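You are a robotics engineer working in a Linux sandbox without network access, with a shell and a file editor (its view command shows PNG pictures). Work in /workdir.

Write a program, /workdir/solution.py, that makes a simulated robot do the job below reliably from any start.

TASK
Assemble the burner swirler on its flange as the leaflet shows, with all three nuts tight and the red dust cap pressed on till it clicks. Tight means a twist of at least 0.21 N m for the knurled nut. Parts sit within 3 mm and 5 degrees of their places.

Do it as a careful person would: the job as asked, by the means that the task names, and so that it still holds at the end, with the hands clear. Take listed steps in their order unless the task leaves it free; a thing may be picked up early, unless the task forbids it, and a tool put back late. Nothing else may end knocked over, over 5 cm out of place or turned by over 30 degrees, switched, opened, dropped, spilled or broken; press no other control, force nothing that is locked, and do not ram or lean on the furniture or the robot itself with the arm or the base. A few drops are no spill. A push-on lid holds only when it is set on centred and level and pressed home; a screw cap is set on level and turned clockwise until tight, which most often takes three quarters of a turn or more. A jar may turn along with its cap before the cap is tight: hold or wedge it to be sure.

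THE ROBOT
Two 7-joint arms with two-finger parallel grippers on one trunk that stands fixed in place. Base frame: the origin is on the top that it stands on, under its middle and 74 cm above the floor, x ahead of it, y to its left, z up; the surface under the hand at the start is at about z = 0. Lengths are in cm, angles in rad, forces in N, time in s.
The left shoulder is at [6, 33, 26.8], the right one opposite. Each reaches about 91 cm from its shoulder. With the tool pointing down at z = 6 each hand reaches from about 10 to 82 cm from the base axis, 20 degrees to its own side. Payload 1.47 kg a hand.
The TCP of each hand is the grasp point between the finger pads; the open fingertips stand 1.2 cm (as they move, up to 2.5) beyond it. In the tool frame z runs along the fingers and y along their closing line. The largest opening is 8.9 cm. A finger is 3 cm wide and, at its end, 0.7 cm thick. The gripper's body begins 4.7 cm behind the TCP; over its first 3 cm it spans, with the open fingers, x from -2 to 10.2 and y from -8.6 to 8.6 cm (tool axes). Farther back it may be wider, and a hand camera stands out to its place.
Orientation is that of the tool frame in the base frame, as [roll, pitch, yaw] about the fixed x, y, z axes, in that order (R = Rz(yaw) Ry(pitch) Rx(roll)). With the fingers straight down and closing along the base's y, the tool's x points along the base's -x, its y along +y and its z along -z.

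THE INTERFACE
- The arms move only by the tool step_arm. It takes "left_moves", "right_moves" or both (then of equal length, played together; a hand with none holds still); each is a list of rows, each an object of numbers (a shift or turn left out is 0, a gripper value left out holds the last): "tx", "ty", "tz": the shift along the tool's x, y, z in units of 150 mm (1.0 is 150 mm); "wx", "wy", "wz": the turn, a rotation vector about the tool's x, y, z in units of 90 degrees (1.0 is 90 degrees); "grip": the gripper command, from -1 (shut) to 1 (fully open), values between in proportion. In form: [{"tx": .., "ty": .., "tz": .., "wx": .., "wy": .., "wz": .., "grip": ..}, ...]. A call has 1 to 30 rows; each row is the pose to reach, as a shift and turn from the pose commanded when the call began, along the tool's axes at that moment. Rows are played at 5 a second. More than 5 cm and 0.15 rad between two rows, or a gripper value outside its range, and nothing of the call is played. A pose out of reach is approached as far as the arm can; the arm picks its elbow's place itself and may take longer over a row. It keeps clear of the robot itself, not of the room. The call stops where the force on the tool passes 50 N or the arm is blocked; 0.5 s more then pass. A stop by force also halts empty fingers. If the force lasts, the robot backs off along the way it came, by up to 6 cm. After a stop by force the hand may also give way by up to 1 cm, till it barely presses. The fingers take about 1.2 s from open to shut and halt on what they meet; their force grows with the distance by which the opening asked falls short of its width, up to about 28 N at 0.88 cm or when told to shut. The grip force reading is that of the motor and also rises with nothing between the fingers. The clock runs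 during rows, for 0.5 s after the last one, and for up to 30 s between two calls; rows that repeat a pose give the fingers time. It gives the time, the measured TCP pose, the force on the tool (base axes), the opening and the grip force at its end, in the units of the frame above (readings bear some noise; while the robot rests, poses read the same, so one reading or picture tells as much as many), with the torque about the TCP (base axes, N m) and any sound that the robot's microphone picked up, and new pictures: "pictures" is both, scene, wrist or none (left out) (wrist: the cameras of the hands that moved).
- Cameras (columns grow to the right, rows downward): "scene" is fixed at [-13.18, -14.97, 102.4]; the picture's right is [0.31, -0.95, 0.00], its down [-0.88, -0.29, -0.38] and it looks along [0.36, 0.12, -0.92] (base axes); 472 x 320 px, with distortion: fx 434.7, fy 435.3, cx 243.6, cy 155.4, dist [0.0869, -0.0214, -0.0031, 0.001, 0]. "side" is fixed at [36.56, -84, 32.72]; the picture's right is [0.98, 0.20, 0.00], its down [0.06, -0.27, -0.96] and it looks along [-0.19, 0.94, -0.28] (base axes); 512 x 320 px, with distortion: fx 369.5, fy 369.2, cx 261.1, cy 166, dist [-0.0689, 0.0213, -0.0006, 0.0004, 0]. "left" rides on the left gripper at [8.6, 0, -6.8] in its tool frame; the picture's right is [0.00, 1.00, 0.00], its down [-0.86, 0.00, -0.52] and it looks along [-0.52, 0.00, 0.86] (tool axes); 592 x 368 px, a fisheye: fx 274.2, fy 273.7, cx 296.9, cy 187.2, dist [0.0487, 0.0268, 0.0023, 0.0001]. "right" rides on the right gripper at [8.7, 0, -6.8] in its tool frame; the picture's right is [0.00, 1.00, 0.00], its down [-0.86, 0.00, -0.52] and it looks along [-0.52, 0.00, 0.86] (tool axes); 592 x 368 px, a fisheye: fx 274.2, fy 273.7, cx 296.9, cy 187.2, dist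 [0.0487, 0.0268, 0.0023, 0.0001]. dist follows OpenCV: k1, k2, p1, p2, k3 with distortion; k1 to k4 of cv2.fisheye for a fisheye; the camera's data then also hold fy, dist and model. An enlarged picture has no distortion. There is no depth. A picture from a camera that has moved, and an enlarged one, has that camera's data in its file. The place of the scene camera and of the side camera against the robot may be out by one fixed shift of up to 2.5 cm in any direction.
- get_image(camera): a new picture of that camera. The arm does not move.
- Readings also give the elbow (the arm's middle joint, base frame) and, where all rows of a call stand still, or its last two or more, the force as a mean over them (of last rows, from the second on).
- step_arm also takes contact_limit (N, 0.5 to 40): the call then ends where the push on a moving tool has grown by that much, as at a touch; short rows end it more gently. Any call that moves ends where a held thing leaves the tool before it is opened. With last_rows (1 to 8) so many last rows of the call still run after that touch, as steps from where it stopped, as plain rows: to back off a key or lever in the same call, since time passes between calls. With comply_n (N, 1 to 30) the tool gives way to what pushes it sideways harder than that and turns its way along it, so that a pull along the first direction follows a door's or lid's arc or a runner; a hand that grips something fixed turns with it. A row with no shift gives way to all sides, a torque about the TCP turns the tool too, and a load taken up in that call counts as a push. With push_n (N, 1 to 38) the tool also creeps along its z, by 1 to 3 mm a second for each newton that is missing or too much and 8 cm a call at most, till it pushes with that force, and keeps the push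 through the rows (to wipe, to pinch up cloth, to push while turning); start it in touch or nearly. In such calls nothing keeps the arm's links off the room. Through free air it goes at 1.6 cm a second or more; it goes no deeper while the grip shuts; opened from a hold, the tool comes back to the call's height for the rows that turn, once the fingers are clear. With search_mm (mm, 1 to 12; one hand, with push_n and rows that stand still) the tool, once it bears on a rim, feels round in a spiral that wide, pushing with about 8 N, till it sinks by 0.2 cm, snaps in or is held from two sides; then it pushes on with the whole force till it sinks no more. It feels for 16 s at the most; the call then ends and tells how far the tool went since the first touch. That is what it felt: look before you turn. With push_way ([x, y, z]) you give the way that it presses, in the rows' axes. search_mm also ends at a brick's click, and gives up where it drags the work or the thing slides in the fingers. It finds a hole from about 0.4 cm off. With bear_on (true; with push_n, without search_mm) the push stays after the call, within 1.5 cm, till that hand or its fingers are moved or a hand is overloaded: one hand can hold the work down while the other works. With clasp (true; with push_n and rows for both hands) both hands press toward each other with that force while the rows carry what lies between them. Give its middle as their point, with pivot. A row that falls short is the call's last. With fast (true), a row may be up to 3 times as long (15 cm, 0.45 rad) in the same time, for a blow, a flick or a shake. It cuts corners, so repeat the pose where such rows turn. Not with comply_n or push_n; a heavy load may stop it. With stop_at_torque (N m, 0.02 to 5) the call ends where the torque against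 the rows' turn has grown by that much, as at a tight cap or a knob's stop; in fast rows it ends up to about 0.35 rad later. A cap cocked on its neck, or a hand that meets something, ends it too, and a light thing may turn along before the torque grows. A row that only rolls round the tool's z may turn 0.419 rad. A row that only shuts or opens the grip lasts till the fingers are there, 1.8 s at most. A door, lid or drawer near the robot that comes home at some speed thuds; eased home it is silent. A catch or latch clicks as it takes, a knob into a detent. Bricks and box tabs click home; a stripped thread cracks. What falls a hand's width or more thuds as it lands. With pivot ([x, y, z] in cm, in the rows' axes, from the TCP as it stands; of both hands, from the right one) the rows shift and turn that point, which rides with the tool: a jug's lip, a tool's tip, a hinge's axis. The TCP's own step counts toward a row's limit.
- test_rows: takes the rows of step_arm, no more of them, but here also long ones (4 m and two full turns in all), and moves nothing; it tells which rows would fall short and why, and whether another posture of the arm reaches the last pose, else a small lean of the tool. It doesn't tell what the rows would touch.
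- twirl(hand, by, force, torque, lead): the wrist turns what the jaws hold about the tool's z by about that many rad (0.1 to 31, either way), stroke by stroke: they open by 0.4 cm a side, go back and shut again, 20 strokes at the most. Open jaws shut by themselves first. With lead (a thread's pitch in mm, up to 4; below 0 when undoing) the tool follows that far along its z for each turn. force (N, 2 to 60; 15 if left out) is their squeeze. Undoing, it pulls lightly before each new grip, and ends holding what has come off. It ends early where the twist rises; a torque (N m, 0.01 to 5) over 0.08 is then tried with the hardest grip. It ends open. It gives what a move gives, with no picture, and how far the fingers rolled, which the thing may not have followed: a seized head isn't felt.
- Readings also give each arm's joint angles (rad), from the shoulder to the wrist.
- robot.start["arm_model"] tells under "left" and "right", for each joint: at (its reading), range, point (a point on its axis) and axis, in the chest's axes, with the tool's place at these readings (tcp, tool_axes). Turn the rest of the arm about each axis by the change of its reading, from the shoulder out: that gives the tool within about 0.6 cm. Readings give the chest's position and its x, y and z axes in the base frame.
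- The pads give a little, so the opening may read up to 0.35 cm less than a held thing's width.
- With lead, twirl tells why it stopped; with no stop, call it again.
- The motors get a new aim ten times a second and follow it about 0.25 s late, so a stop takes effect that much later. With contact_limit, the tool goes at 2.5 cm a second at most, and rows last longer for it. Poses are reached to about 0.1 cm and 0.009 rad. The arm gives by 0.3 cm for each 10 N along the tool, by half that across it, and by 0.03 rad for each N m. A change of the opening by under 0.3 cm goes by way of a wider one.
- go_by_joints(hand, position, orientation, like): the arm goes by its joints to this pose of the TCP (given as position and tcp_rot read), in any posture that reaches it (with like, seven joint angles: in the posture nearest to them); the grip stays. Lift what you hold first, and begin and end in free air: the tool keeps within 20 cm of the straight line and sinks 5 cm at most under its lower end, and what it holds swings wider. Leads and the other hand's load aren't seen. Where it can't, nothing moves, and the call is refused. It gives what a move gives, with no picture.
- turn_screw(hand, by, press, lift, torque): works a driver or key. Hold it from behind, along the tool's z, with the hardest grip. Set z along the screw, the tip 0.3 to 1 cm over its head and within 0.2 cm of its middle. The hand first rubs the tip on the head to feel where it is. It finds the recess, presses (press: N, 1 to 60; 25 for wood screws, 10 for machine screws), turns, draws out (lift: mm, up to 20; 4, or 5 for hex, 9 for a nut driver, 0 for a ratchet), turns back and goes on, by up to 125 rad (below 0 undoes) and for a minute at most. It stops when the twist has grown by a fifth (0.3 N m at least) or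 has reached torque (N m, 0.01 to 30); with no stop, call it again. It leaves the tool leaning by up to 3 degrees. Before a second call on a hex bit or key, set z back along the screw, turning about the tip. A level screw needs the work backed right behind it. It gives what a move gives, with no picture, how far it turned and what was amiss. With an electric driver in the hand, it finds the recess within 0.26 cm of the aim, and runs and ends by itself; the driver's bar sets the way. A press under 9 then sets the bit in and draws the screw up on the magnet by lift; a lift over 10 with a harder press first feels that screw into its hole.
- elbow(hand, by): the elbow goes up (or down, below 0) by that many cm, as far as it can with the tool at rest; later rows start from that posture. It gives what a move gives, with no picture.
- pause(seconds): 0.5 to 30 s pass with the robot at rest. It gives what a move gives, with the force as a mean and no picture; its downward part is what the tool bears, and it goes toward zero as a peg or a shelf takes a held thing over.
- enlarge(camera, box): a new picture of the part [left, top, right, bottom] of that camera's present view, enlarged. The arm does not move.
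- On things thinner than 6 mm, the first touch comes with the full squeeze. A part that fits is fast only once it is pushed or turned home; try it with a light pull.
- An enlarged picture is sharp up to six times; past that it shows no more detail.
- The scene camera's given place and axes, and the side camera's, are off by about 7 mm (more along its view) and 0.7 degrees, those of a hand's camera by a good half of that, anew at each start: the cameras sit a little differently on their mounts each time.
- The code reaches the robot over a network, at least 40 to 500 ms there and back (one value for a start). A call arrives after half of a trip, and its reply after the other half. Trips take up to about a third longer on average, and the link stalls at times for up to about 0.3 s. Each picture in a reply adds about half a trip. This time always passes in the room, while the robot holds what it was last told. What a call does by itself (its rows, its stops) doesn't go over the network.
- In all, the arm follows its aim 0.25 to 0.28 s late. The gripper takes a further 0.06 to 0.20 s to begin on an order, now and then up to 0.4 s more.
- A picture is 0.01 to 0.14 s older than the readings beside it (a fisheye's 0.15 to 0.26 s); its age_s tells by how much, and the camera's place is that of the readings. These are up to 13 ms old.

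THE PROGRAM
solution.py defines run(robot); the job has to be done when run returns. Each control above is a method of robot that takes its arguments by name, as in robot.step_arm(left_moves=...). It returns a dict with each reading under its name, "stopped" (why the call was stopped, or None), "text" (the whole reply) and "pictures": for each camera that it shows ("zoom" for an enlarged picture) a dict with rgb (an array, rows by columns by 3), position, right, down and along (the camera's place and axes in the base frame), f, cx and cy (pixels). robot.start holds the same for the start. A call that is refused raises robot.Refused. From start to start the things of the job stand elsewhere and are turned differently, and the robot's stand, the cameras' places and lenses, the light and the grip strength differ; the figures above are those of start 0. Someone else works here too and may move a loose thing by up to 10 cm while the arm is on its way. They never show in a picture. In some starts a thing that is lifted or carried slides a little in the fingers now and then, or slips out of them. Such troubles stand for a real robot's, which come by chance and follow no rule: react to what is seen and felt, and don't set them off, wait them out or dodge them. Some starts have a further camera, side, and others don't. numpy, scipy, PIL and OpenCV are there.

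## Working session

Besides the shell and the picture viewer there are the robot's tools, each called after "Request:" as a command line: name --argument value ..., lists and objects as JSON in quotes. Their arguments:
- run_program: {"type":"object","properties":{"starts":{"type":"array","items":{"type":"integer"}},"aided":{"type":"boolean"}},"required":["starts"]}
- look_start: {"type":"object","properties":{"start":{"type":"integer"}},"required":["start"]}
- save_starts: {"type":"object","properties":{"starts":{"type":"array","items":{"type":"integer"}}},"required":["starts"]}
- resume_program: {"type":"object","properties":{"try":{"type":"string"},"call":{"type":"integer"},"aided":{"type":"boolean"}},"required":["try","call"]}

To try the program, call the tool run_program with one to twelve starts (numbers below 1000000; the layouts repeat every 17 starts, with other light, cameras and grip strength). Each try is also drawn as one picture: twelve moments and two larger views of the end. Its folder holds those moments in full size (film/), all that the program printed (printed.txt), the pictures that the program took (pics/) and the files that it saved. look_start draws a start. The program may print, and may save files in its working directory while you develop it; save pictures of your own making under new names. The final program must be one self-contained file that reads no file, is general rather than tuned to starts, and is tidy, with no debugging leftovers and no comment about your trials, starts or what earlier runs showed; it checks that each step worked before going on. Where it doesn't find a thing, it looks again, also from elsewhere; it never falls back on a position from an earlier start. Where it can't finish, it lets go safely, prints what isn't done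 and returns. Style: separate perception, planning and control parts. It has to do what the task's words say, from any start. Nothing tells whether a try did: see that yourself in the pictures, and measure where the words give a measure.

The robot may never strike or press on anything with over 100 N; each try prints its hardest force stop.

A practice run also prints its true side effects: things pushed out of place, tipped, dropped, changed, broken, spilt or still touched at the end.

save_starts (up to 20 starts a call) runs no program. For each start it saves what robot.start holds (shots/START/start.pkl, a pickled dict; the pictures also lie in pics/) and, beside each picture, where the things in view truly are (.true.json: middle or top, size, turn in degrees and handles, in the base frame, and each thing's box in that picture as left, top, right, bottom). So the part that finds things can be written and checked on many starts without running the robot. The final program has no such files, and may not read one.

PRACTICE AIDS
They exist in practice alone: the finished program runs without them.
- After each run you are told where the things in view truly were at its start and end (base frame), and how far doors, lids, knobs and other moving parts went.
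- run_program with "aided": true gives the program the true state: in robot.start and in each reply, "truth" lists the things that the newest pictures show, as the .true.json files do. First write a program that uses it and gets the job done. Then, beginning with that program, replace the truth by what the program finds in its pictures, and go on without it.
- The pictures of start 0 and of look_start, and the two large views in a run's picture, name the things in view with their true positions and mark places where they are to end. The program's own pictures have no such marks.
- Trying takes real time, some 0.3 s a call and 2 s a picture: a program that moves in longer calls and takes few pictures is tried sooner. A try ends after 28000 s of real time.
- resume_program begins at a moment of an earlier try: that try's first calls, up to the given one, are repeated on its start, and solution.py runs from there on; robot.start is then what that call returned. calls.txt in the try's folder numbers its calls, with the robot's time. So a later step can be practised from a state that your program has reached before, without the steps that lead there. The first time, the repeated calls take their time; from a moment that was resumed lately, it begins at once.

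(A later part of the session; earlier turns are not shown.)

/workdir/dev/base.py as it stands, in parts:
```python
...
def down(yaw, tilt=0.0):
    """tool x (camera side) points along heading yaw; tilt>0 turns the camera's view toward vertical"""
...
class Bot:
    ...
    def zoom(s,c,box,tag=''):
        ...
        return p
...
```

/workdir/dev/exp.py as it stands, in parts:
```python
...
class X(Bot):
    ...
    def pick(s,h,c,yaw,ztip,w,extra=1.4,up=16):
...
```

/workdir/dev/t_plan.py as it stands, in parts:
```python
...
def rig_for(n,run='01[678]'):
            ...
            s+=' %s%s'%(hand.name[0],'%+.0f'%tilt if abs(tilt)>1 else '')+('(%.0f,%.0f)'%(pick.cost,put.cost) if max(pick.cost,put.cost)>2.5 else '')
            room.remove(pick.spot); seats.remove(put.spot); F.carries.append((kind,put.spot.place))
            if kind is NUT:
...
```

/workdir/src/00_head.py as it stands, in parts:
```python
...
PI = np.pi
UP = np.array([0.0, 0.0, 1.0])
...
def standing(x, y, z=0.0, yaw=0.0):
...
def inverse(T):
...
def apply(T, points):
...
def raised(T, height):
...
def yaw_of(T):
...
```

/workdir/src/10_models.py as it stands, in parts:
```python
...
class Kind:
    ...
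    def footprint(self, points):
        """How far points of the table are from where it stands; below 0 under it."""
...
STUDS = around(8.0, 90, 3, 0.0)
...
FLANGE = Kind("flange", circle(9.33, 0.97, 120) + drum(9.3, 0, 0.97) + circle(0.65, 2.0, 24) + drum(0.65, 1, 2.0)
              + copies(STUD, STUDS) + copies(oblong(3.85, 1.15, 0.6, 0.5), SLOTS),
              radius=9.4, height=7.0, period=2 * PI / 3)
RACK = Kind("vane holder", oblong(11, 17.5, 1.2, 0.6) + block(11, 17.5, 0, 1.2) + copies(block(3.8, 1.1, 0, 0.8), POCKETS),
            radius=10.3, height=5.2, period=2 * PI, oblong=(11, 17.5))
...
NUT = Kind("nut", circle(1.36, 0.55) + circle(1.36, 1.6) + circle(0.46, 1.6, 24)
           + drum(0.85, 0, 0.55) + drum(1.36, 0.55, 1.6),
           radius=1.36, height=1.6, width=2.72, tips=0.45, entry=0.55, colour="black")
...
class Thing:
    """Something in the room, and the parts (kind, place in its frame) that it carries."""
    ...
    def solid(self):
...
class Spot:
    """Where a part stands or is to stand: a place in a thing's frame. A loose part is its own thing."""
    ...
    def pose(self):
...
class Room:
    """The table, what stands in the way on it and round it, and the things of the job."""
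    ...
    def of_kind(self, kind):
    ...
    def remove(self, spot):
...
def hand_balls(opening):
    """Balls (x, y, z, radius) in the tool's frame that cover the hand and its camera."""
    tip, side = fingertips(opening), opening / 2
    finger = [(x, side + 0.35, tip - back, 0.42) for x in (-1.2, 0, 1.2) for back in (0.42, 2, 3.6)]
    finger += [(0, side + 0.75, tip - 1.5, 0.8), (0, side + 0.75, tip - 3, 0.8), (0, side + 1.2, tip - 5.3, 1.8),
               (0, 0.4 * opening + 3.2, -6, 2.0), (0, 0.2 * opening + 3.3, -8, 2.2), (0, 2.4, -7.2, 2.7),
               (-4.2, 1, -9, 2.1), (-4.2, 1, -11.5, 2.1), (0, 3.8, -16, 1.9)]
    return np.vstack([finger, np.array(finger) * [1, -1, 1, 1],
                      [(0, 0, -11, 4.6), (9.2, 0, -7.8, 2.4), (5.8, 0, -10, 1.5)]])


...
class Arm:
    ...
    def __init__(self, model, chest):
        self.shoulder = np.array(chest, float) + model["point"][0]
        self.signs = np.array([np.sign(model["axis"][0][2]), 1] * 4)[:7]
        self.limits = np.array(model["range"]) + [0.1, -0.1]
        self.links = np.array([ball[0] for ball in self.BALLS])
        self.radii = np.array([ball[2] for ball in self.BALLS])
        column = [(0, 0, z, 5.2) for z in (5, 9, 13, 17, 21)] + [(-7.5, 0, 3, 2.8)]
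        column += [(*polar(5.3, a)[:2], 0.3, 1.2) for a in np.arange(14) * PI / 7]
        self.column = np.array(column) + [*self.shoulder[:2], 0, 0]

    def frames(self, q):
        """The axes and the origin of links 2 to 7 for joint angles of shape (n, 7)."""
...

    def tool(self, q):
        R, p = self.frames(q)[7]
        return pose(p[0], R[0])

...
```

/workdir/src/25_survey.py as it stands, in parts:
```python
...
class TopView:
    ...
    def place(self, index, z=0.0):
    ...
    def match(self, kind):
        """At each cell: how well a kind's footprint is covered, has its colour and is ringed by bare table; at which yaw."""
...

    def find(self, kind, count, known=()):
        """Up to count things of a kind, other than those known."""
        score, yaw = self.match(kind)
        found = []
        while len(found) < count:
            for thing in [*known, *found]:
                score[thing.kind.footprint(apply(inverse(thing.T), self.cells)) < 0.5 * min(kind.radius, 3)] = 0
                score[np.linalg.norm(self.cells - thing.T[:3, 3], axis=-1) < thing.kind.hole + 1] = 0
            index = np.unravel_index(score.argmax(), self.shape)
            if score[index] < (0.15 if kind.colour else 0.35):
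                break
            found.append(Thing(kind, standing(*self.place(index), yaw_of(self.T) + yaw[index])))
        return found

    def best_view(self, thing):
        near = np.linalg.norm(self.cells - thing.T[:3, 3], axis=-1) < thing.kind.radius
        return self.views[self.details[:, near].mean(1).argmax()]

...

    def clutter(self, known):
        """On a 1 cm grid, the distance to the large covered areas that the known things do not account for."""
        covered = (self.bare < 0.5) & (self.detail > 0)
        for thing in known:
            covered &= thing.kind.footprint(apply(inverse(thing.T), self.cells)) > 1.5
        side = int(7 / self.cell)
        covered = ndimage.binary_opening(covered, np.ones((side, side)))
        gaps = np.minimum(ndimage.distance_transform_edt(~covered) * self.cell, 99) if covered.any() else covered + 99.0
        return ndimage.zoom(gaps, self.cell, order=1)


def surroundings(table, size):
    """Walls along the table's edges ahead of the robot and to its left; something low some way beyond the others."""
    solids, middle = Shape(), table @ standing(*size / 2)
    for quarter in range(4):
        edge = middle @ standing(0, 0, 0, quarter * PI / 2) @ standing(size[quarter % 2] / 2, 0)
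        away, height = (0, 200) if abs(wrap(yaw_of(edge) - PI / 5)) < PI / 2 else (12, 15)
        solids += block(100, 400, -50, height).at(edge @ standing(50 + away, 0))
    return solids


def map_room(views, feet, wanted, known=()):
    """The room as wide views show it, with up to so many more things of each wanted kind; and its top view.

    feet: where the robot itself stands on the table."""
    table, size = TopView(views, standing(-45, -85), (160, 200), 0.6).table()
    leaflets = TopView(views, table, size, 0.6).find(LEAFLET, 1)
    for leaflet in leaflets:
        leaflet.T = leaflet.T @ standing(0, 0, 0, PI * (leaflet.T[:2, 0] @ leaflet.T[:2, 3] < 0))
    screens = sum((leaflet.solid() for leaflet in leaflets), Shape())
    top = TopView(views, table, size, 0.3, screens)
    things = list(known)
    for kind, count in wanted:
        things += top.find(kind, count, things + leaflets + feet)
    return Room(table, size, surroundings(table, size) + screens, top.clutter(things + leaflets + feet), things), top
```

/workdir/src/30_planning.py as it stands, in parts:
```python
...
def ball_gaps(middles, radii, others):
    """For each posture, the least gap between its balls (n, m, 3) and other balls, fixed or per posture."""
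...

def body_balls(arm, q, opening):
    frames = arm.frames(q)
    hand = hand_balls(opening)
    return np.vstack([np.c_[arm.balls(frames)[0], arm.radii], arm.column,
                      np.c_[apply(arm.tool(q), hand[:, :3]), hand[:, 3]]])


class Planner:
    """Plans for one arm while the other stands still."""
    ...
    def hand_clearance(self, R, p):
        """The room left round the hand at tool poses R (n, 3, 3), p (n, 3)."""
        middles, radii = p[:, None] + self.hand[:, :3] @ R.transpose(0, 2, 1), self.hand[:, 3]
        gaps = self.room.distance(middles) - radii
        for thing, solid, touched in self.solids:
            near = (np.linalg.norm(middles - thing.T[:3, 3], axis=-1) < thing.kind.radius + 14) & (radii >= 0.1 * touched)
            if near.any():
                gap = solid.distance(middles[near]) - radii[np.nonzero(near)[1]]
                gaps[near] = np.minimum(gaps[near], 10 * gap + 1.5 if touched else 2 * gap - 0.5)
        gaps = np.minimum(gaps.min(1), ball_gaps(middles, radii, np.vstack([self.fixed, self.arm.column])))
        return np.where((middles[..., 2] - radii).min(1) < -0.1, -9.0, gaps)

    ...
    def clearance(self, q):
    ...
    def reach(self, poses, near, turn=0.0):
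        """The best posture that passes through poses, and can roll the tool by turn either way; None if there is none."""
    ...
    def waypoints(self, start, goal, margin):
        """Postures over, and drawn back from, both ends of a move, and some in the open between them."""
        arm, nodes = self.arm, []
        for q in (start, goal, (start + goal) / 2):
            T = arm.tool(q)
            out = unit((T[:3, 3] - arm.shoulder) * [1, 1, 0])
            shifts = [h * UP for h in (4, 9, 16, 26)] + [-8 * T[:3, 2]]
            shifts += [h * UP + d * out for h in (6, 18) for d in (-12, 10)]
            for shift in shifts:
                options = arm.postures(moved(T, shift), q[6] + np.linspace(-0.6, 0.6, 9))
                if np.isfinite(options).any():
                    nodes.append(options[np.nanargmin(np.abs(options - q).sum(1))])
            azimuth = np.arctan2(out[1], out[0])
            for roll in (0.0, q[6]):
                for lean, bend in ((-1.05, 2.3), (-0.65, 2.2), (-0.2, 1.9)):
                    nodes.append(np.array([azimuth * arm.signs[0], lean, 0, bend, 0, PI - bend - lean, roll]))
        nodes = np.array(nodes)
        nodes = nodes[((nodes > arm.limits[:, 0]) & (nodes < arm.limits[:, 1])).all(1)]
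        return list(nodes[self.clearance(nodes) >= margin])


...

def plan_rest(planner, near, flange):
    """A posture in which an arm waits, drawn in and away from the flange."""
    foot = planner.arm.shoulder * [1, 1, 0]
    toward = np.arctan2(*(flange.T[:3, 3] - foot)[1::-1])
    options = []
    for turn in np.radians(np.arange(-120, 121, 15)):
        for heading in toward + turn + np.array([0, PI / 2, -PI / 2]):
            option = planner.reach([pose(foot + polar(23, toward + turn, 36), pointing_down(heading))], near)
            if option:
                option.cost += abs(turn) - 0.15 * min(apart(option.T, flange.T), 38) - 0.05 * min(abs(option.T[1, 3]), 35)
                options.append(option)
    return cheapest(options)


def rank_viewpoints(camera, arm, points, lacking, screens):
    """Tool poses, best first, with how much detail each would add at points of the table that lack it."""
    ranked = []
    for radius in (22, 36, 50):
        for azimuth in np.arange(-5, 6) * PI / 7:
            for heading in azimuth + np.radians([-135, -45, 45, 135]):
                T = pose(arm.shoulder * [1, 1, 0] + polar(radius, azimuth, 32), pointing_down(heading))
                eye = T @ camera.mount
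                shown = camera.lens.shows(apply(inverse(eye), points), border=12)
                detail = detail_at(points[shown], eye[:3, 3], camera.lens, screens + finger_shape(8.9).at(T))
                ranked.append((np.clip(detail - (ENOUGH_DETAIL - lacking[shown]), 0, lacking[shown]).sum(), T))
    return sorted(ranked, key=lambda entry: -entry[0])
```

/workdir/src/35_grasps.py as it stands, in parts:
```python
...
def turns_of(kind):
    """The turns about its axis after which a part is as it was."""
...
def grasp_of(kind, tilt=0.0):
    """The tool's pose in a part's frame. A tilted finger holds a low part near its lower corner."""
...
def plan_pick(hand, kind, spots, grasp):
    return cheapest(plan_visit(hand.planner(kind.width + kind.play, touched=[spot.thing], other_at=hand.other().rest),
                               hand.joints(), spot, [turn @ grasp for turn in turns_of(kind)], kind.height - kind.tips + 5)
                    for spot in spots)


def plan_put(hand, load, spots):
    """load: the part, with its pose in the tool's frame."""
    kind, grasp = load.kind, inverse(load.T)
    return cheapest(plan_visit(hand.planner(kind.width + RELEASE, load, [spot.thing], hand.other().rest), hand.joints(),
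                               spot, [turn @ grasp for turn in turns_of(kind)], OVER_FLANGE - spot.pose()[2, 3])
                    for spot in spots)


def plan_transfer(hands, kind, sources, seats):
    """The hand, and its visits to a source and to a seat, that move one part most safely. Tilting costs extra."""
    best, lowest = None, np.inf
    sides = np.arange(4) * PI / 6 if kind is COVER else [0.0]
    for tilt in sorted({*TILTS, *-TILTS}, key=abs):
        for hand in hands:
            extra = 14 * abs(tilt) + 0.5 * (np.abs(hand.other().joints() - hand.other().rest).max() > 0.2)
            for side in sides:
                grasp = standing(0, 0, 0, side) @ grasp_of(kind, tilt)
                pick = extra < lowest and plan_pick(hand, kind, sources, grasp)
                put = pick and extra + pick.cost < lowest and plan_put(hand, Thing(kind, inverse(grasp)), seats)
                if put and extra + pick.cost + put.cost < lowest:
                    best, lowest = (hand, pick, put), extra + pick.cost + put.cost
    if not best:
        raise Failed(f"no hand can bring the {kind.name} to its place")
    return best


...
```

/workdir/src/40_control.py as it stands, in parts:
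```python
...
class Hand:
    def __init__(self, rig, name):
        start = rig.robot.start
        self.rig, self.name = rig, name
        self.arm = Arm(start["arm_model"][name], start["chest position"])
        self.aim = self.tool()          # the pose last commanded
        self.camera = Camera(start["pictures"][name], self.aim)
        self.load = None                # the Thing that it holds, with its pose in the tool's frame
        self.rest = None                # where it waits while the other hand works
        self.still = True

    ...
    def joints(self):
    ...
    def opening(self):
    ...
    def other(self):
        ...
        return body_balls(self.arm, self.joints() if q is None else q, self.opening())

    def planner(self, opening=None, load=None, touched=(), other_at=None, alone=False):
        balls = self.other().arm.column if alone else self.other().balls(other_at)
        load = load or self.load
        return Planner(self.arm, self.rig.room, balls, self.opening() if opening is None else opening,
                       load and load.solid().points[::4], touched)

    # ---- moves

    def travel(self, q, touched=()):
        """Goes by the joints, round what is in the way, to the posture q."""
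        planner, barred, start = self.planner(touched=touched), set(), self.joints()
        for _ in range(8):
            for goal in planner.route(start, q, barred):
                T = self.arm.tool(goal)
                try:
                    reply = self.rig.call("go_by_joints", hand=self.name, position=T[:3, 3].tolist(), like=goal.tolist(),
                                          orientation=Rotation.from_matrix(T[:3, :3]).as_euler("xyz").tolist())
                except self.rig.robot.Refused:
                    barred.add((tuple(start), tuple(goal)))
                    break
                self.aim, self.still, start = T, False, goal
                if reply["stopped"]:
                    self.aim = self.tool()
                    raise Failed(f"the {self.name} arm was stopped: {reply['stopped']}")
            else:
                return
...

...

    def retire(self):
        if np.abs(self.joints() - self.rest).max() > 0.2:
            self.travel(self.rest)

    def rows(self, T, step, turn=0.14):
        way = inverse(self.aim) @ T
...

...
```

View /workdir/tmp/a.png

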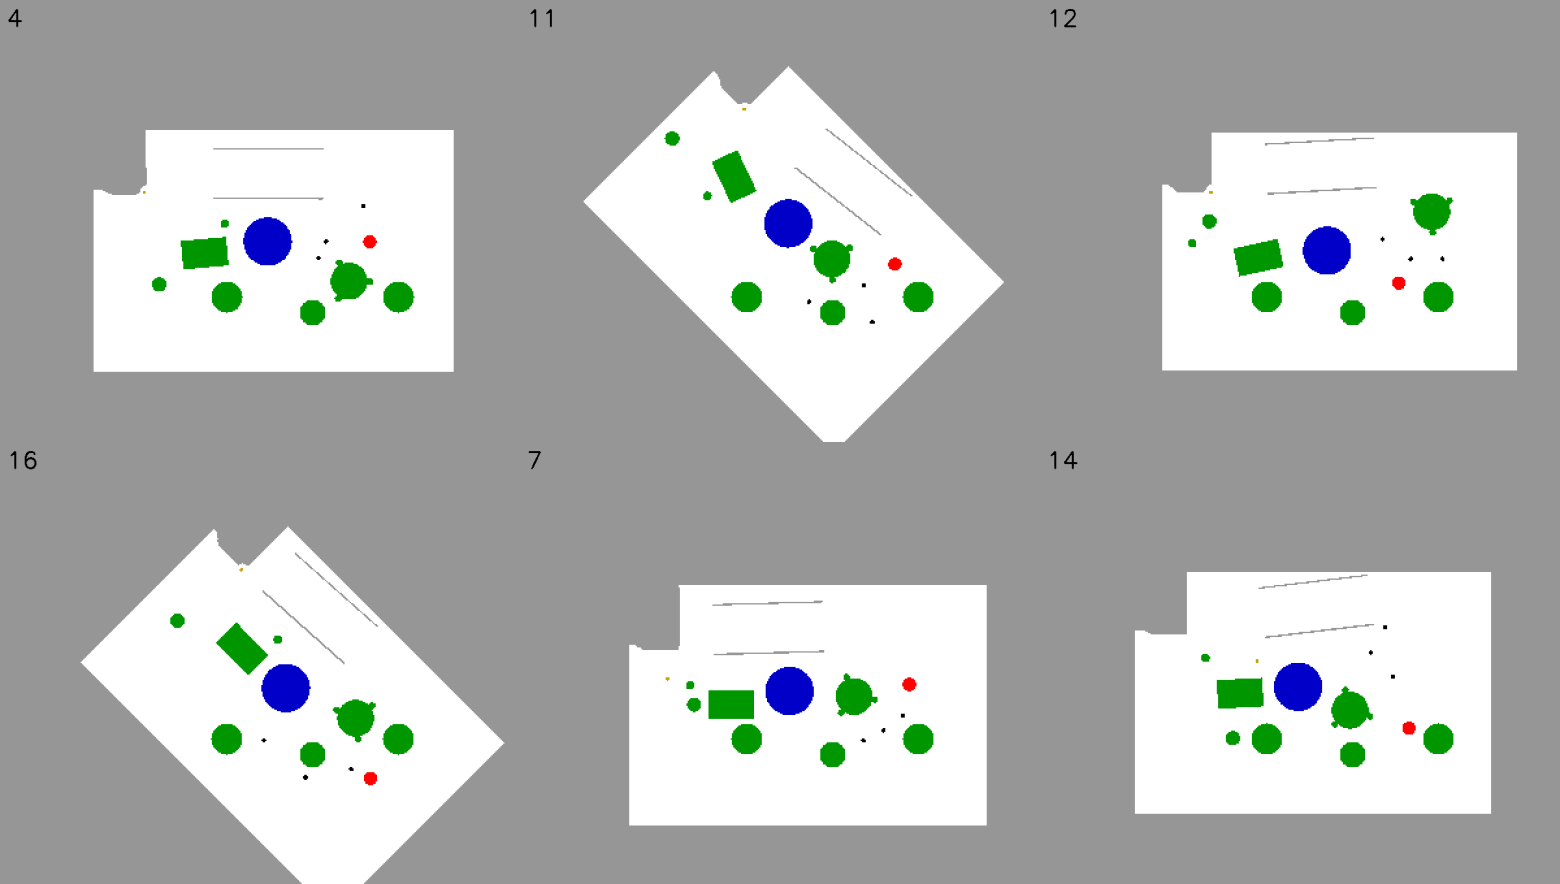

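```bash
cd /workdir && cat > dev/ed.py <<'E'
import glob
def sub(prefix,a,b,n=1):
    path=glob.glob(f'/workdir/src/{prefix}*.py')[0] if not prefix.startswith(('dev','/')) else prefix
    s=open(path).read(); assert a in s,(path,a); open(path,'w').write(s.replace(a,b,n))
def between(prefix,a,b,new):
    """replace from the start of a up to (not including) b"""
    path=glob.glob(f'/workdir/src/{prefix}*.py')[0]
    s=open(path).read(); i=s.index(a); j=s.index(b,i) if b else len(s); open(path,'w').write(s[:i]+new+s[j:])
E
cd dev && python3 - <<'E'
from ed import *
sub('10',"(0, side + 0.75, tip - 1.5, 0.8), (0, side + 0.75, tip - 3, 0.8), (0, side + 1.2, tip - 5.3, 1.8)","(0, side + 0.7, tip - 1.5, 0.7), (0, side + 0.7, tip - 3, 0.7), (0, side + 1.2, tip - 5.7, 1.7)")
sub('30',"10 * gap + 1.5 if","15 * gap + 2 if")
between('25','    def find(self','    def best_view','''    def find(self, kind, count, known=()):
        """Up to count things of a kind, other than those known. Small ones are not sought at large, unknown ones."""
        score, yaw = self.match(kind)
        if kind.colour:
            score[self.clutter(known) < kind.radius + 2.5] = 0
        found = []
        while len(found) < count:
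            for thing in [*known, *found]:
                score[thing.kind.footprint(apply(inverse(thing.T), self.cells)) < 0.5 * min(kind.radius, 3)] = 0
                score[np.linalg.norm(self.cells - thing.T[:3, 3], axis=-1) < thing.kind.hole + 1] = 0
            index = np.unravel_index(score.argmax(), self.shape)
            if score[index] < (0.15 if kind.colour else 0.35):
                break
            found.append(Thing(kind, standing(*self.place(index), yaw_of(self.T) + yaw[index])))
        return found

''')
between('25','    def clutter(self','\n\ndef surroundings','''    def clutter(self, known):
        """At each cell, the distance to the large covered areas that the known things do not account for."""
        covered = (self.bare < 0.5) & (self.detail > 0)
        for thing in known:
            covered &= thing.kind.footprint(apply(inverse(thing.T), self.cells)) > 1.5
        square = np.ones((int(7 / self.cell) | 1,) * 2)
        covered = cv2.morphologyEx(covered.astype(np.uint8), cv2.MORPH_OPEN, square)
        return np.minimum(cv2.distanceTransform(1 - covered, cv2.DIST_L2, 5), 99 / self.cell) * self.cell
''')
sub('25',"    return Room(table, size, surroundings(table, size) + screens, top.clutter(things + leaflets + feet), things), top","    clutter = ndimage.zoom(top.clutter(things + leaflets + feet), top.cell, order=1)\n    return Room(table, size, surroundings(table, size) + screens, clutter, things), top")
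E
cat > t3.py <<'E'
from t_plan import *
for n in (7,14):
    d,rig=rig_for(n); room=rig.room; F=room.of_kind(FLANGE)[0]; room.things=[F,room.of_kind(RACK)[0]]
    for h in rig.hands: h.rest=plan_rest(h.planner(alone=True),h.joints(),F).q; print(h.name,h.arm.tool(h.rest)[:3,3],h.rest)
    for s in STUDS:
        spot=Spot(F,raised(s,5.6)); print(n,spot.pose()[:3,3])
        for h in rig.hands:
            for alone in (False,True):
                p=h.planner(3.5,touched=[F],other_at=h.other().rest,alone=alone)
                rs=[p.reach([raised(spot.pose()@t@grasp_of(NUT),7),spot.pose()@t@grasp_of(NUT)],h.joints()) for t in turns_of(NUT)]
                print('  ',h.name,alone,' '.join('%.1f'%r.clearance if r else '-' for r in rs))
E
python3 t3.py | grep -v "3.0 3.0 3.0 3.0" | cut -c1-150
```

```text
left [16.34 53.56 36.  ] [-1.06 -0.83 -0.02  2.33 -0.02  1.65  1.6 ]
right [ 28.9  -35.16  36.  ] [-0.14 -0.83  0.02  2.33  0.02  1.65 -1.59]
7 [19.97  9.94  5.6 ]
   left False 4.7 7.3 7.2 7.5 7.5 3.2 7.4 2.9 3.1 7.3 7.5 3.0 7.9 8.5 5.5 3.9
   left True 4.7 7.3 7.2 7.5 7.5 3.2 7.4 2.9 3.1 7.3 7.5 3.0 7.9 8.5 5.5 3.9
   right False 4.7 7.3 6.7 6.8 6.0 7.5 7.2 6.5 7.3 5.9 3.8 3.6 4.7 7.4 5.5 3.9
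   right True 4.7 7.3 8.2 7.2 6.0 8.8 7.7 6.5 8.8 8.1 7.0 5.8 7.9 7.5 5.5 3.9
7 [32.42 16.02  5.6 ]
   left False 2.2 2.5 4.0 5.5 5.7 5.5 5.5 5.6 6.4 6.1 5.6 5.5 5.7 5.5 5.1 3.1
   left True 2.2 2.5 4.0 5.5 5.7 5.5 5.5 5.6 6.4 6.1 5.6 5.5 5.7 5.5 5.1 3.1
   right False 2.2 2.5 4.0 5.5 5.7 5.5 5.5 5.8 6.4 6.1 5.6 5.5 5.7 5.5 5.1 3.1
   right True 2.2 2.5 4.0 5.5 5.7 5.5 5.5 5.8 6.4 6.1 5.6 5.5 5.7 5.5 5.1 3.1
7 [20.93 23.76  5.6 ]
   left False - - - - - - - - - - - - - - - -
   left True - - - - - - - - - - - - - - - -
   right False - - - - - - - - - - - - - - - -
   right True 1.9 - - 2.3 5.2 4.4 4.4 5.4 4.8 4.5 4.5 4.9 5.2 4.4 4.4 5.3
left [12.34 55.11 36.  ] [-1.25 -0.83 -0.02  2.33 -0.02  1.65  1.6 ]
right [ 28.91 -35.17  36.  ] [-0.14 -0.83  0.02  2.33  0.02  1.65 -1.59]
14 [21.62 27.58  5.6 ]
   left False - - - - - - - - - - - - - - - -
   left True - - - - - - - - - - - - - - - -
   right False - - - - - - - - - - - - - - - -
   right True 1.6 - - 0.7 4.2 3.4 3.3 4.1 3.9 3.4 3.4 3.7 4.4 3.4 3.3 4.1
14 [22.58 13.76  5.6 ]
   left False 6.8 6.8 6.6 6.8 6.2 6.5 2.9 6.8 6.4 6.7 6.8 3.6 8.4 8.5 8.2 7.7
   left True 6.8 6.8 6.6 6.8 6.2 6.5 2.9 6.8 6.4 6.7 6.8 3.6 8.4 8.5 8.2 7.7
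   right False 5.7 5.9 5.2 5.3 5.2 5.9 5.7 5.3 5.7 4.6 2.5 2.4 3.5 6.0 5.7 5.3
   right True 8.8 8.8 8.8 8.8 8.8 8.8 8.8 8.8 8.8 8.8 8.1 7.1 8.2 8.8 8.8 7.7
14 [34.07 21.5   5.6 ]
   left False 7.0 7.4 8.8 8.8 8.8 8.7 7.8 5.3 8.8 8.8 8.8 8.8 8.8 8.8 8.8 7.7
   left True 7.0 7.4 8.8 8.8 8.8 8.7 7.8 5.3 8.8 8.8 8.8 8.8 8.8 8.8 8.8 7.7
   right False 7.0 7.4 8.8 8.8 8.8 8.8 6.3 5.7 7.2 8.8 8.8 7.1 8.8 8.8 8.8 7.7
   right True 7.0 7.4 8.8 8.8 8.8 8.8 8.8 8.8 8.8 8.8 8.8 8.8 8.8 8.8 8.8 7.7
```

```bash
cd /workdir/dev && python3 - <<'E'
from ed import *
between('30','def plan_rest(','def rank_viewpoints','''def plan_rest(planner, near, needed):
    """A posture in which an arm waits, drawn in and clear of the balls that the other arm needs."""
    arm = planner.arm
    q = np.array([arm.upright(azimuth, lean, bend, roll) for azimuth in np.arange(-10, 11) * PI / 12
                  for lean, bend in ((-0.85, 2.3), (-0.55, 2.25), (-0.25, 2.0)) for roll in (0, -PI / 2, PI / 2)])
    gaps = [ball_gaps(balls[None, :, :3], balls[:, 3], needed)[0]
            for balls in (body_balls(arm, posture, 8.9, column=False) for posture in q)]
    cost = (2 * np.maximum(planner.AMPLE - planner.clearance(q), 0) ** 2 + 0.1 * np.maximum(14 - np.array(gaps), 0) ** 2
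            + np.abs(q - near).max(1) + 0.5 * np.abs(q[:, 0]) + 0.2 * np.abs(q[:, 6]))
    return q[cost.argmin()]


''')
sub('30','''def body_balls(arm, q, opening):
    frames = arm.frames(q)
    hand = hand_balls(opening)
    return np.vstack([np.c_[arm.balls(frames)[0], arm.radii], arm.column,
''','''def body_balls(arm, q, opening, column=True):
    hand = hand_balls(opening)
    return np.vstack([np.c_[arm.balls(arm.frames(q))[0], arm.radii], arm.column if column else arm.column[:0],
''')
sub('30','''            azimuth = np.arctan2(out[1], out[0])
            for roll in (0.0, q[6]):
                for lean, bend in ((-1.05, 2.3), (-0.65, 2.2), (-0.2, 1.9)):
                    nodes.append(np.array([azimuth * arm.signs[0], lean, 0, bend, 0, PI - bend - lean, roll]))
''','''            nodes += [arm.upright(np.arctan2(out[1], out[0]), lean, bend, roll) for roll in (0.0, q[6])
                      for lean, bend in ((-1.05, 2.3), (-0.65, 2.2), (-0.2, 1.9))]
''')
sub('10','''    def tool(self, q):''','''    def upright(self, azimuth, lean, bend, roll):
        """The posture with the arm in one vertical plane and the tool pointing down."""
        return np.array([azimuth * self.signs[0], lean, 0, bend, 0, PI - bend - lean, roll])

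    def tool(self, q):''')
sub('10','''        self.column = np.array(column) + [*self.shoulder[:2], 0, 0]
''','''        self.column = np.array(column) + [*self.shoulder[:2], 0, 0]
        self.core = np.vstack([self.column, [*self.shoulder, 7.0], [*self.shoulder + 9 * UP, 6.0]])
''')
sub('40',"        self.rest = None                # where it waits while the other hand works\n        self.still = True","        self.resting = False\n        self.still = True")
between('40','    def planner(','    # ---- moves','''    def planner(self, opening=None, load=None, touched=(), alone=True):
        """alone: the other arm is taken to make way, as far as it can."""
        load = load or self.load
        return Planner(self.arm, self.rig.room, self.other().arm.core if alone else self.other().balls(),
                       self.opening() if opening is None else opening, load and load.solid().points[::4], touched)

''')
sub('40','''    def travel(self, q, touched=()):
        """Goes by the joints, round what is in the way, to the posture q."""
        planner, barred, start = self.planner(touched=touched), set(), self.joints()
''','''    def travel(self, q):
        """Goes to the posture q, once the other arm has made way for it there and a little lower."""
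        there = self.balls(q)
        self.other().make_way(np.vstack([there, there - [0, 0, 8, 0], self.balls((q + self.joints()) / 2)]))
        self.follow_route(q)
        self.resting = False

    def make_way(self, needed):
        own = body_balls(self.arm, self.joints(), self.opening(), column=False)
        if not self.resting or ball_gaps(own[None, :, :3], own[:, 3], needed)[0] < 6:
            rest = plan_rest(self.planner(alone=False), self.joints(), needed)
            if np.abs(rest - self.joints()).max() > 0.1:
                self.follow_route(rest)
            self.resting = True

    def follow_route(self, q):
        """Goes by the joints, round what is in the way, to the posture q."""
        planner, barred, start = self.planner(alone=False), set(), self.joints()
''')
between('40','    def retire(','    def rows(','')
s=open('../src/35_grasps.py').read()
s=s.replace(", other_at=hand.other().rest","").replace(", hand.other().rest)",")").replace("0.5 * (np.abs(hand.other().joints() - hand.other().rest).max() > 0.2)","0.5 * hand.resting")
open('../src/35_grasps.py','w').write(s)
sub('dev/../t_plan.py'[7:] if 0 else '/workdir/dev/t_plan.py',"    for h in rig.hands: h.rest=plan_rest(h.planner(alone=True),h.joints(),F).q\n","")
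sub('/workdir/dev/t_plan.py',"            room.remove(pick.spot)","""            o=hand.other()
            for v in (pick,put):
                b=hand.balls(v.q); need=np.vstack([b,b-[0,0,8,0]]); r=plan_rest(o.planner(),o.arm.upright(0,-.8,2.3,0),need); ob=body_balls(o.arm,r,8.9,False); g=ball_gaps(ob[None,:,:3],ob[:,3],need)[0]
                if g<5: s+='<gap %.1f>'%g
            room.remove(pick.spot)""")
E
python3 -c "
from t_plan import *
d,rig=rig_for(3); a=rig.hands[0].arm
for l,b in ((-0.85, 2.3), (-0.55, 2.25), (-0.25, 2.0)): print(a.tool(a.upright(0,l,b,0))[:3,3])"
(OMP_NUM_THREADS=1 python3 t_plan.py 0 2 4 6 7 8  > ../tmp/p1.txt 2>&1 & OMP_NUM_THREADS=1 python3 t_plan.py 10 11 12 14 16 5 > ../tmp/p2.txt 2>&1; wait); cat ../tmp/p1.txt ../tmp/p2.txt
```

```text
[28.12 33.01 37.22]
[37.72 33.01 33.12]
[46.52 33.01 33.33]
0 vane err 0.3 cover yaw 0 vane: r r r r r(3,2)<gap 4.9> r-12 r-20 r-28 r-20(4,2)<gap 4.4> cone: r(1,3) nozzle: l+12(3,1) cover: l nut: l<gap 4.7>[r1.6 c1] r(4,1)[r1.6 c1] r-28(7,1)[r1.2 c2] ring: r-28(4,1) cap: l 8s
2 vane err 0.7 cover yaw 0 vane: r l l(3,1) l(3,2) l(3,2) l-12 l+12 l-12 l+12(3,3) cone: l-20(4,2) nozzle: l-20 cover: r nut: r[l1.6 c1] l[l1.6 c1] l-28(6,1)[r1.6 c1] ring: l cap: l 10s
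4 vane err 0.6 cover yaw 0 vane: r l(3,1) l(3,2) l(4,2) l+12 l-12(3,2) l-12(3,2) l-12(3,3) l-12(3,3) cone: l(2,3) nozzle: r cover: l nut: l[l1.6 c1] r[r1.6 c1] r[r1.6 c1] ring: l cap: l 12s
6 vane err 0.6 cover yaw -0 vane: l l l l l l l l l cone: l(3,2) nozzle: l cover: r nut: r[r1.6 c1] l-12<gap 4.9>[l1.6 c1] l-36(9,1)[r1.6 c1] ring: l cap: l(3,1) 9s
7 vane err 0.5 cover yaw 0 vane: r(3,1)<gap 4.5> r(4,1)<gap 4.4> l(4,2) l-12(3,1) l-12(3,2) l-12(4,2) l-20(3,2) l-20(3,2) r-28 cone: l(1,3) nozzle: l(2,3) cover: r nut: l[l1.6 c1] l-12[r1.6 c1] r-28(4,1)[r1.6 c1] ring: l(3,2) cap: l 11s
8 vane err 0.5 cover yaw 1 vane: l l l l l l l l l cone: l nozzle: r cover: r nut: l[r1.6 c1] r[r1.6 c1] r-20(3,1)<gap 5.0>[r1.6 c1] ring: l cap: l(3,1) 8s
10 vane err 31.4 cover yaw 1 vane: l-12 l+20 l+28 l-28 l-36 l+36(6,2) FAIL(3) FAIL(3) FAIL(3) cone: l nozzle: l cover: l nut: l[r1.6 c1] FAIL(0) FAIL(0) ring: l cap: r 6s
11 vane err 0.4 cover yaw 0 vane: l l l l l l l l l cone: l nozzle: r-20(4,1) cover: l nut: l[l1.6 c1] l[r1.6 c1] r-12[r1.6 c1] ring: l-12(4,1) cap: l 7s
12 vane err 0.9 cover yaw 0 vane: r r r-12<gap 4.9> l+12 l+12 l+12 r-12(6,1)<gap 4.1> l+28 l-28 cone: l nozzle: r cover: r nut: l[l1.6 c1] l[r1.6 c1] l+12[r1.6 c1] ring: l cap: l<gap 4.8> 9s
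14 vane err 0.8 cover yaw -0 vane: l l(3,2) l(3,2) l+12 l(4,3) l-20 l-12(3,3) l-20 l-12(3,4) cone: l-12 nozzle: l(1,3) cover: r(3,1) nut: r[r1.6 c1] l[l1.6 c1] r[r1.6 c3] ring: l-20(4,1) cap: l-20 12s
16 vane err 0.6 cover yaw -0 vane: r r r l r l l l l(2,3) cone: r nozzle: r cover: l nut: l[l1.6 c1] r(4,1)<gap 4.1>[r1.6 c1] FAIL(1) ring: l cap: l 7s
5 vane err 0.3 cover yaw -0 vane: l(3,1) l(3,1) l(4,1) r(4,1)<gap 4.2> l(4,1) l(4,2) l-12(3,1) l-12(3,1) l-12(3,2) cone: l nozzle: l cover: r nut: l[l1.6 c1] r[l1.6 c1] r(3,1)[r1.6 c1] ring: l-20 cap: l(3,1)<gap 4.9> 12s
```

```bash
cd /workdir && sed -n '/^class Hand/,$p' src/40_control.py && cat src/35_grasps.py | sed -n '/^def plan_visit/,$p' | head -60
```

```text
class Hand:
    def __init__(self, rig, name):
        start = rig.robot.start
        self.rig, self.name = rig, name
        self.arm = Arm(start["arm_model"][name], start["chest position"])
        self.aim = self.tool()          # the pose last commanded
        self.camera = Camera(start["pictures"][name], self.aim)
        self.load = None                # the Thing that it holds, with its pose in the tool's frame
        self.resting = False
        self.still = True

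    def reading(self, name):
        return np.array(self.rig.readings[f"{self.name}_{name}"], float)

    def tool(self):
        return pose(self.reading("position"), Rotation.from_euler("xyz", self.reading("tcp_rot")).as_matrix())

    def joints(self):
        return self.reading("joint angles")

    def opening(self):
        return float(self.reading("opening"))

    def other(self):
        return next(hand for hand in self.rig.hands if hand is not self)

    def balls(self, q=None):
        return body_balls(self.arm, self.joints() if q is None else q, self.opening())

    def planner(self, opening=None, load=None, touched=(), alone=True):
        """alone: the other arm is taken to make way, as far as it can."""
        load = load or self.load
        return Planner(self.arm, self.rig.room, self.other().arm.core if alone else self.other().balls(),
                       self.opening() if opening is None else opening, load and load.solid().points[::4], touched)

    # ---- moves

    def travel(self, q):
        """Goes to the posture q, once the other arm has made way for it there and a little lower."""
        there = self.balls(q)
        self.other().make_way(np.vstack([there, there - [0, 0, 8, 0], self.balls((q + self.joints()) / 2)]))
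        self.follow_route(q)
        self.resting = False

    def make_way(self, needed):
        own = body_balls(self.arm, self.joints(), self.opening(), column=False)
        if not self.resting or ball_gaps(own[None, :, :3], own[:, 3], needed)[0] < 6:
            rest = plan_rest(self.planner(alone=False), self.joints(), needed)
            if np.abs(rest - self.joints()).max() > 0.1:
                self.follow_route(rest)
            self.resting = True

    def follow_route(self, q):
        """Goes by the joints, round what is in the way, to the posture q."""
        planner, barred, start = self.planner(alone=False), set(), self.joints()
        for _ in range(8):
            for goal in planner.route(start, q, barred):
                T = self.arm.tool(goal)
                try:
                    reply = self.rig.call("go_by_joints", hand=self.name, position=T[:3, 3].tolist(), like=goal.tolist(),
                                          orientation=Rotation.from_matrix(T[:3, :3]).as_euler("xyz").tolist())
                except self.rig.robot.Refused:
                    barred.add((tuple(start), tuple(goal)))
                    break
                self.aim, self.still, start = T, False, goal
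                if reply["stopped"]:
                    self.aim = self.tool()
                    raise Failed(f"the {self.name} arm was stopped: {reply['stopped']}")
            else:
                return
        raise Failed(f"the {self.name} arm refuses that posture")

    def visit(self, T):
        """Travels to a pose if it can be reached; returns whether it can."""
        option = self.planner().reach([T], self.joints())
        if option:
            self.travel(option.q)
        return bool(option)

    def rows(self, T, step, turn=0.14):
        way = inverse(self.aim) @ T
        shift, spin = way[:3, 3], Rotation.from_matrix(way[:3, :3]).as_rotvec()
        count = int(max(1, np.ceil(np.linalg.norm(shift) / step), np.ceil(np.linalg.norm(spin) / turn)))
        return [row(shift * i / count, spin * i / count) for i in range(1, count + 1)]

    def play(self, rows, **options):
        self.still = False
        return self.rig.call("step_arm", **{f"{self.name}_moves": rows}, **options)

    def move(self, T, step=3.0, **options):
        """Goes straight to T; returns whether it got there without a stop."""
        rows = self.rows(T, step)
        if len(rows) > 30:
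            way = inverse(self.aim) @ T
            half = self.aim @ twist(np.r_[way[:3, 3], Rotation.from_matrix(way[:3, :3]).as_rotvec()] / 2)
            return self.move(half, step, **options) and self.move(T, step, **options)
        stopped = self.play(rows, **options)["stopped"]
        here = self.tool()
        if stopped and "row's line" in stopped:
            way = unit(T[:3, 3] - self.aim[:3, 3])
            self.aim = pose(self.aim[:3, 3] + way * (way @ (here - self.aim)[:3, 3]), here[:3, :3])
        elif stopped or np.linalg.norm((here - T)[:3, 3]) > 0.7:
            self.aim = here
        else:
            self.aim = T
            return True
        return False

    def grip(self, opening):
        self.play([{"grip": float(np.clip(opening / 4.45 - 1, -1, 1))}])

    def settle(self):
        if not self.still:
            self.rig.call("pause", seconds=0.5)
            self.still = True

    # ---- pictures

    def look(self, points=None):
        """A view of all that the camera sees, or an enlarged one round points."""
        self.settle()
        lens, tool = self.camera.lens, self.tool()
        if points is None:
            picture = self.rig.call("get_image", camera=self.name)["pictures"][self.name]
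        else:
            pixels = np.clip(lens.project(apply(inverse(tool @ self.camera.mount), points)), 0, lens.size)
            half = np.clip(np.ptp(pixels, axis=0).max() / 2 + 8, 50, lens.size.min() / 2)
            middle = np.clip((pixels.min(0) + pixels.max(0)) / 2, half, lens.size - half)
            box = [int(round(edge)) for edge in (*(middle - half), *(middle + half))]
            picture = self.rig.call("enlarge", camera=self.name, box=box)["pictures"]["zoom"]
        return View(picture, self.camera, tool, self.opening(), np.vstack([pole_balls(), self.balls(), self.other().balls()]))


def row(shift=(0, 0, 0), spin=(0, 0, 0)):
    return dict(zip(("tx", "ty", "tz", "wx", "wy", "wz"), [*map(float, np.divide(shift, 15)), *map(float, np.divide(spin, PI / 2))]))
def plan_visit(planner, near, spot, grasps, rise, turn=0.0):
    """The cheapest way to come down to a spot with one of the grasps; None if there is none."""
    options = []
    for grasp in grasps:
        T = spot.pose() @ grasp
        reach = planner.reach([raised(T, rise), raised(T, rise / 2), T], near, turn)
        if reach:
            options.append(Visit(spot, grasp, rise, reach.q, reach.cost + 0.01 * apart(T, pose(planner.arm.shoulder))))
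    return cheapest(options)


def plan_pick(hand, kind, spots, grasp):
    return cheapest(plan_visit(hand.planner(kind.width + kind.play, touched=[spot.thing]),
                               hand.joints(), spot, [turn @ grasp for turn in turns_of(kind)], kind.height - kind.tips + 5)
                    for spot in spots)


def plan_put(hand, load, spots):
    """load: the part, with its pose in the tool's frame."""
    kind, grasp = load.kind, inverse(load.T)
    return cheapest(plan_visit(hand.planner(kind.width + RELEASE, load, [spot.thing]), hand.joints(),
                               spot, [turn @ grasp for turn in turns_of(kind)], OVER_FLANGE - spot.pose()[2, 3])
                    for spot in spots)


def plan_transfer(hands, kind, sources, seats):
    """The hand, and its visits to a source and to a seat, that move one part most safely. Tilting costs extra."""
    best, lowest = None, np.inf
    sides = np.arange(4) * PI / 6 if kind is COVER else [0.0]
    for tilt in sorted({*TILTS, *-TILTS}, key=abs):
        for hand in hands:
            extra = 14 * abs(tilt) + 0.5 * hand.resting
            for side in sides:
                grasp = standing(0, 0, 0, side) @ grasp_of(kind, tilt)
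                pick = extra < lowest and plan_pick(hand, kind, sources, grasp)
                put = pick and extra + pick.cost < lowest and plan_put(hand, Thing(kind, inverse(grasp)), seats)
                if put and extra + pick.cost + put.cost < lowest:
                    best, lowest = (hand, pick, put), extra + pick.cost + put.cost
    if not best:
        raise Failed(f"no hand can bring the {kind.name} to its place")
    return best


def plan_strokes(hands, spot):
    """The hand, its visit to a nut in the middle of a stroke, and how far it can roll from there either way."""
    grasp = grasp_of(NUT)
    for turn in (1.64, 1.2, 0.8, 0.4):
        options = []
        for hand in hands:
            planner = hand.planner(NUT.width + RELEASE, touched=[spot.thing])
            grasps = []
            for middle in turns_of(NUT):
                sweep = np.array([spot.pose() @ middle @ standing(0, 0, 0, yaw) @ grasp for yaw in span(turn, turn / 12)])
                if planner.hand_clearance(sweep[:, :3, :3], sweep[:, :3, 3]).min() > 1.2:
                    grasps.append(middle @ grasp)
            visit = plan_visit(planner, hand.joints(), spot, grasps, 7.0, turn)
            if visit and visit.cost < (5 if turn > 0.5 else np.inf):
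                options.append((visit.cost + 0.5 * abs(visit.q[6]), hand, visit))
        if options:
            return *min(options, key=lambda option: option[0])[1:], turn
```

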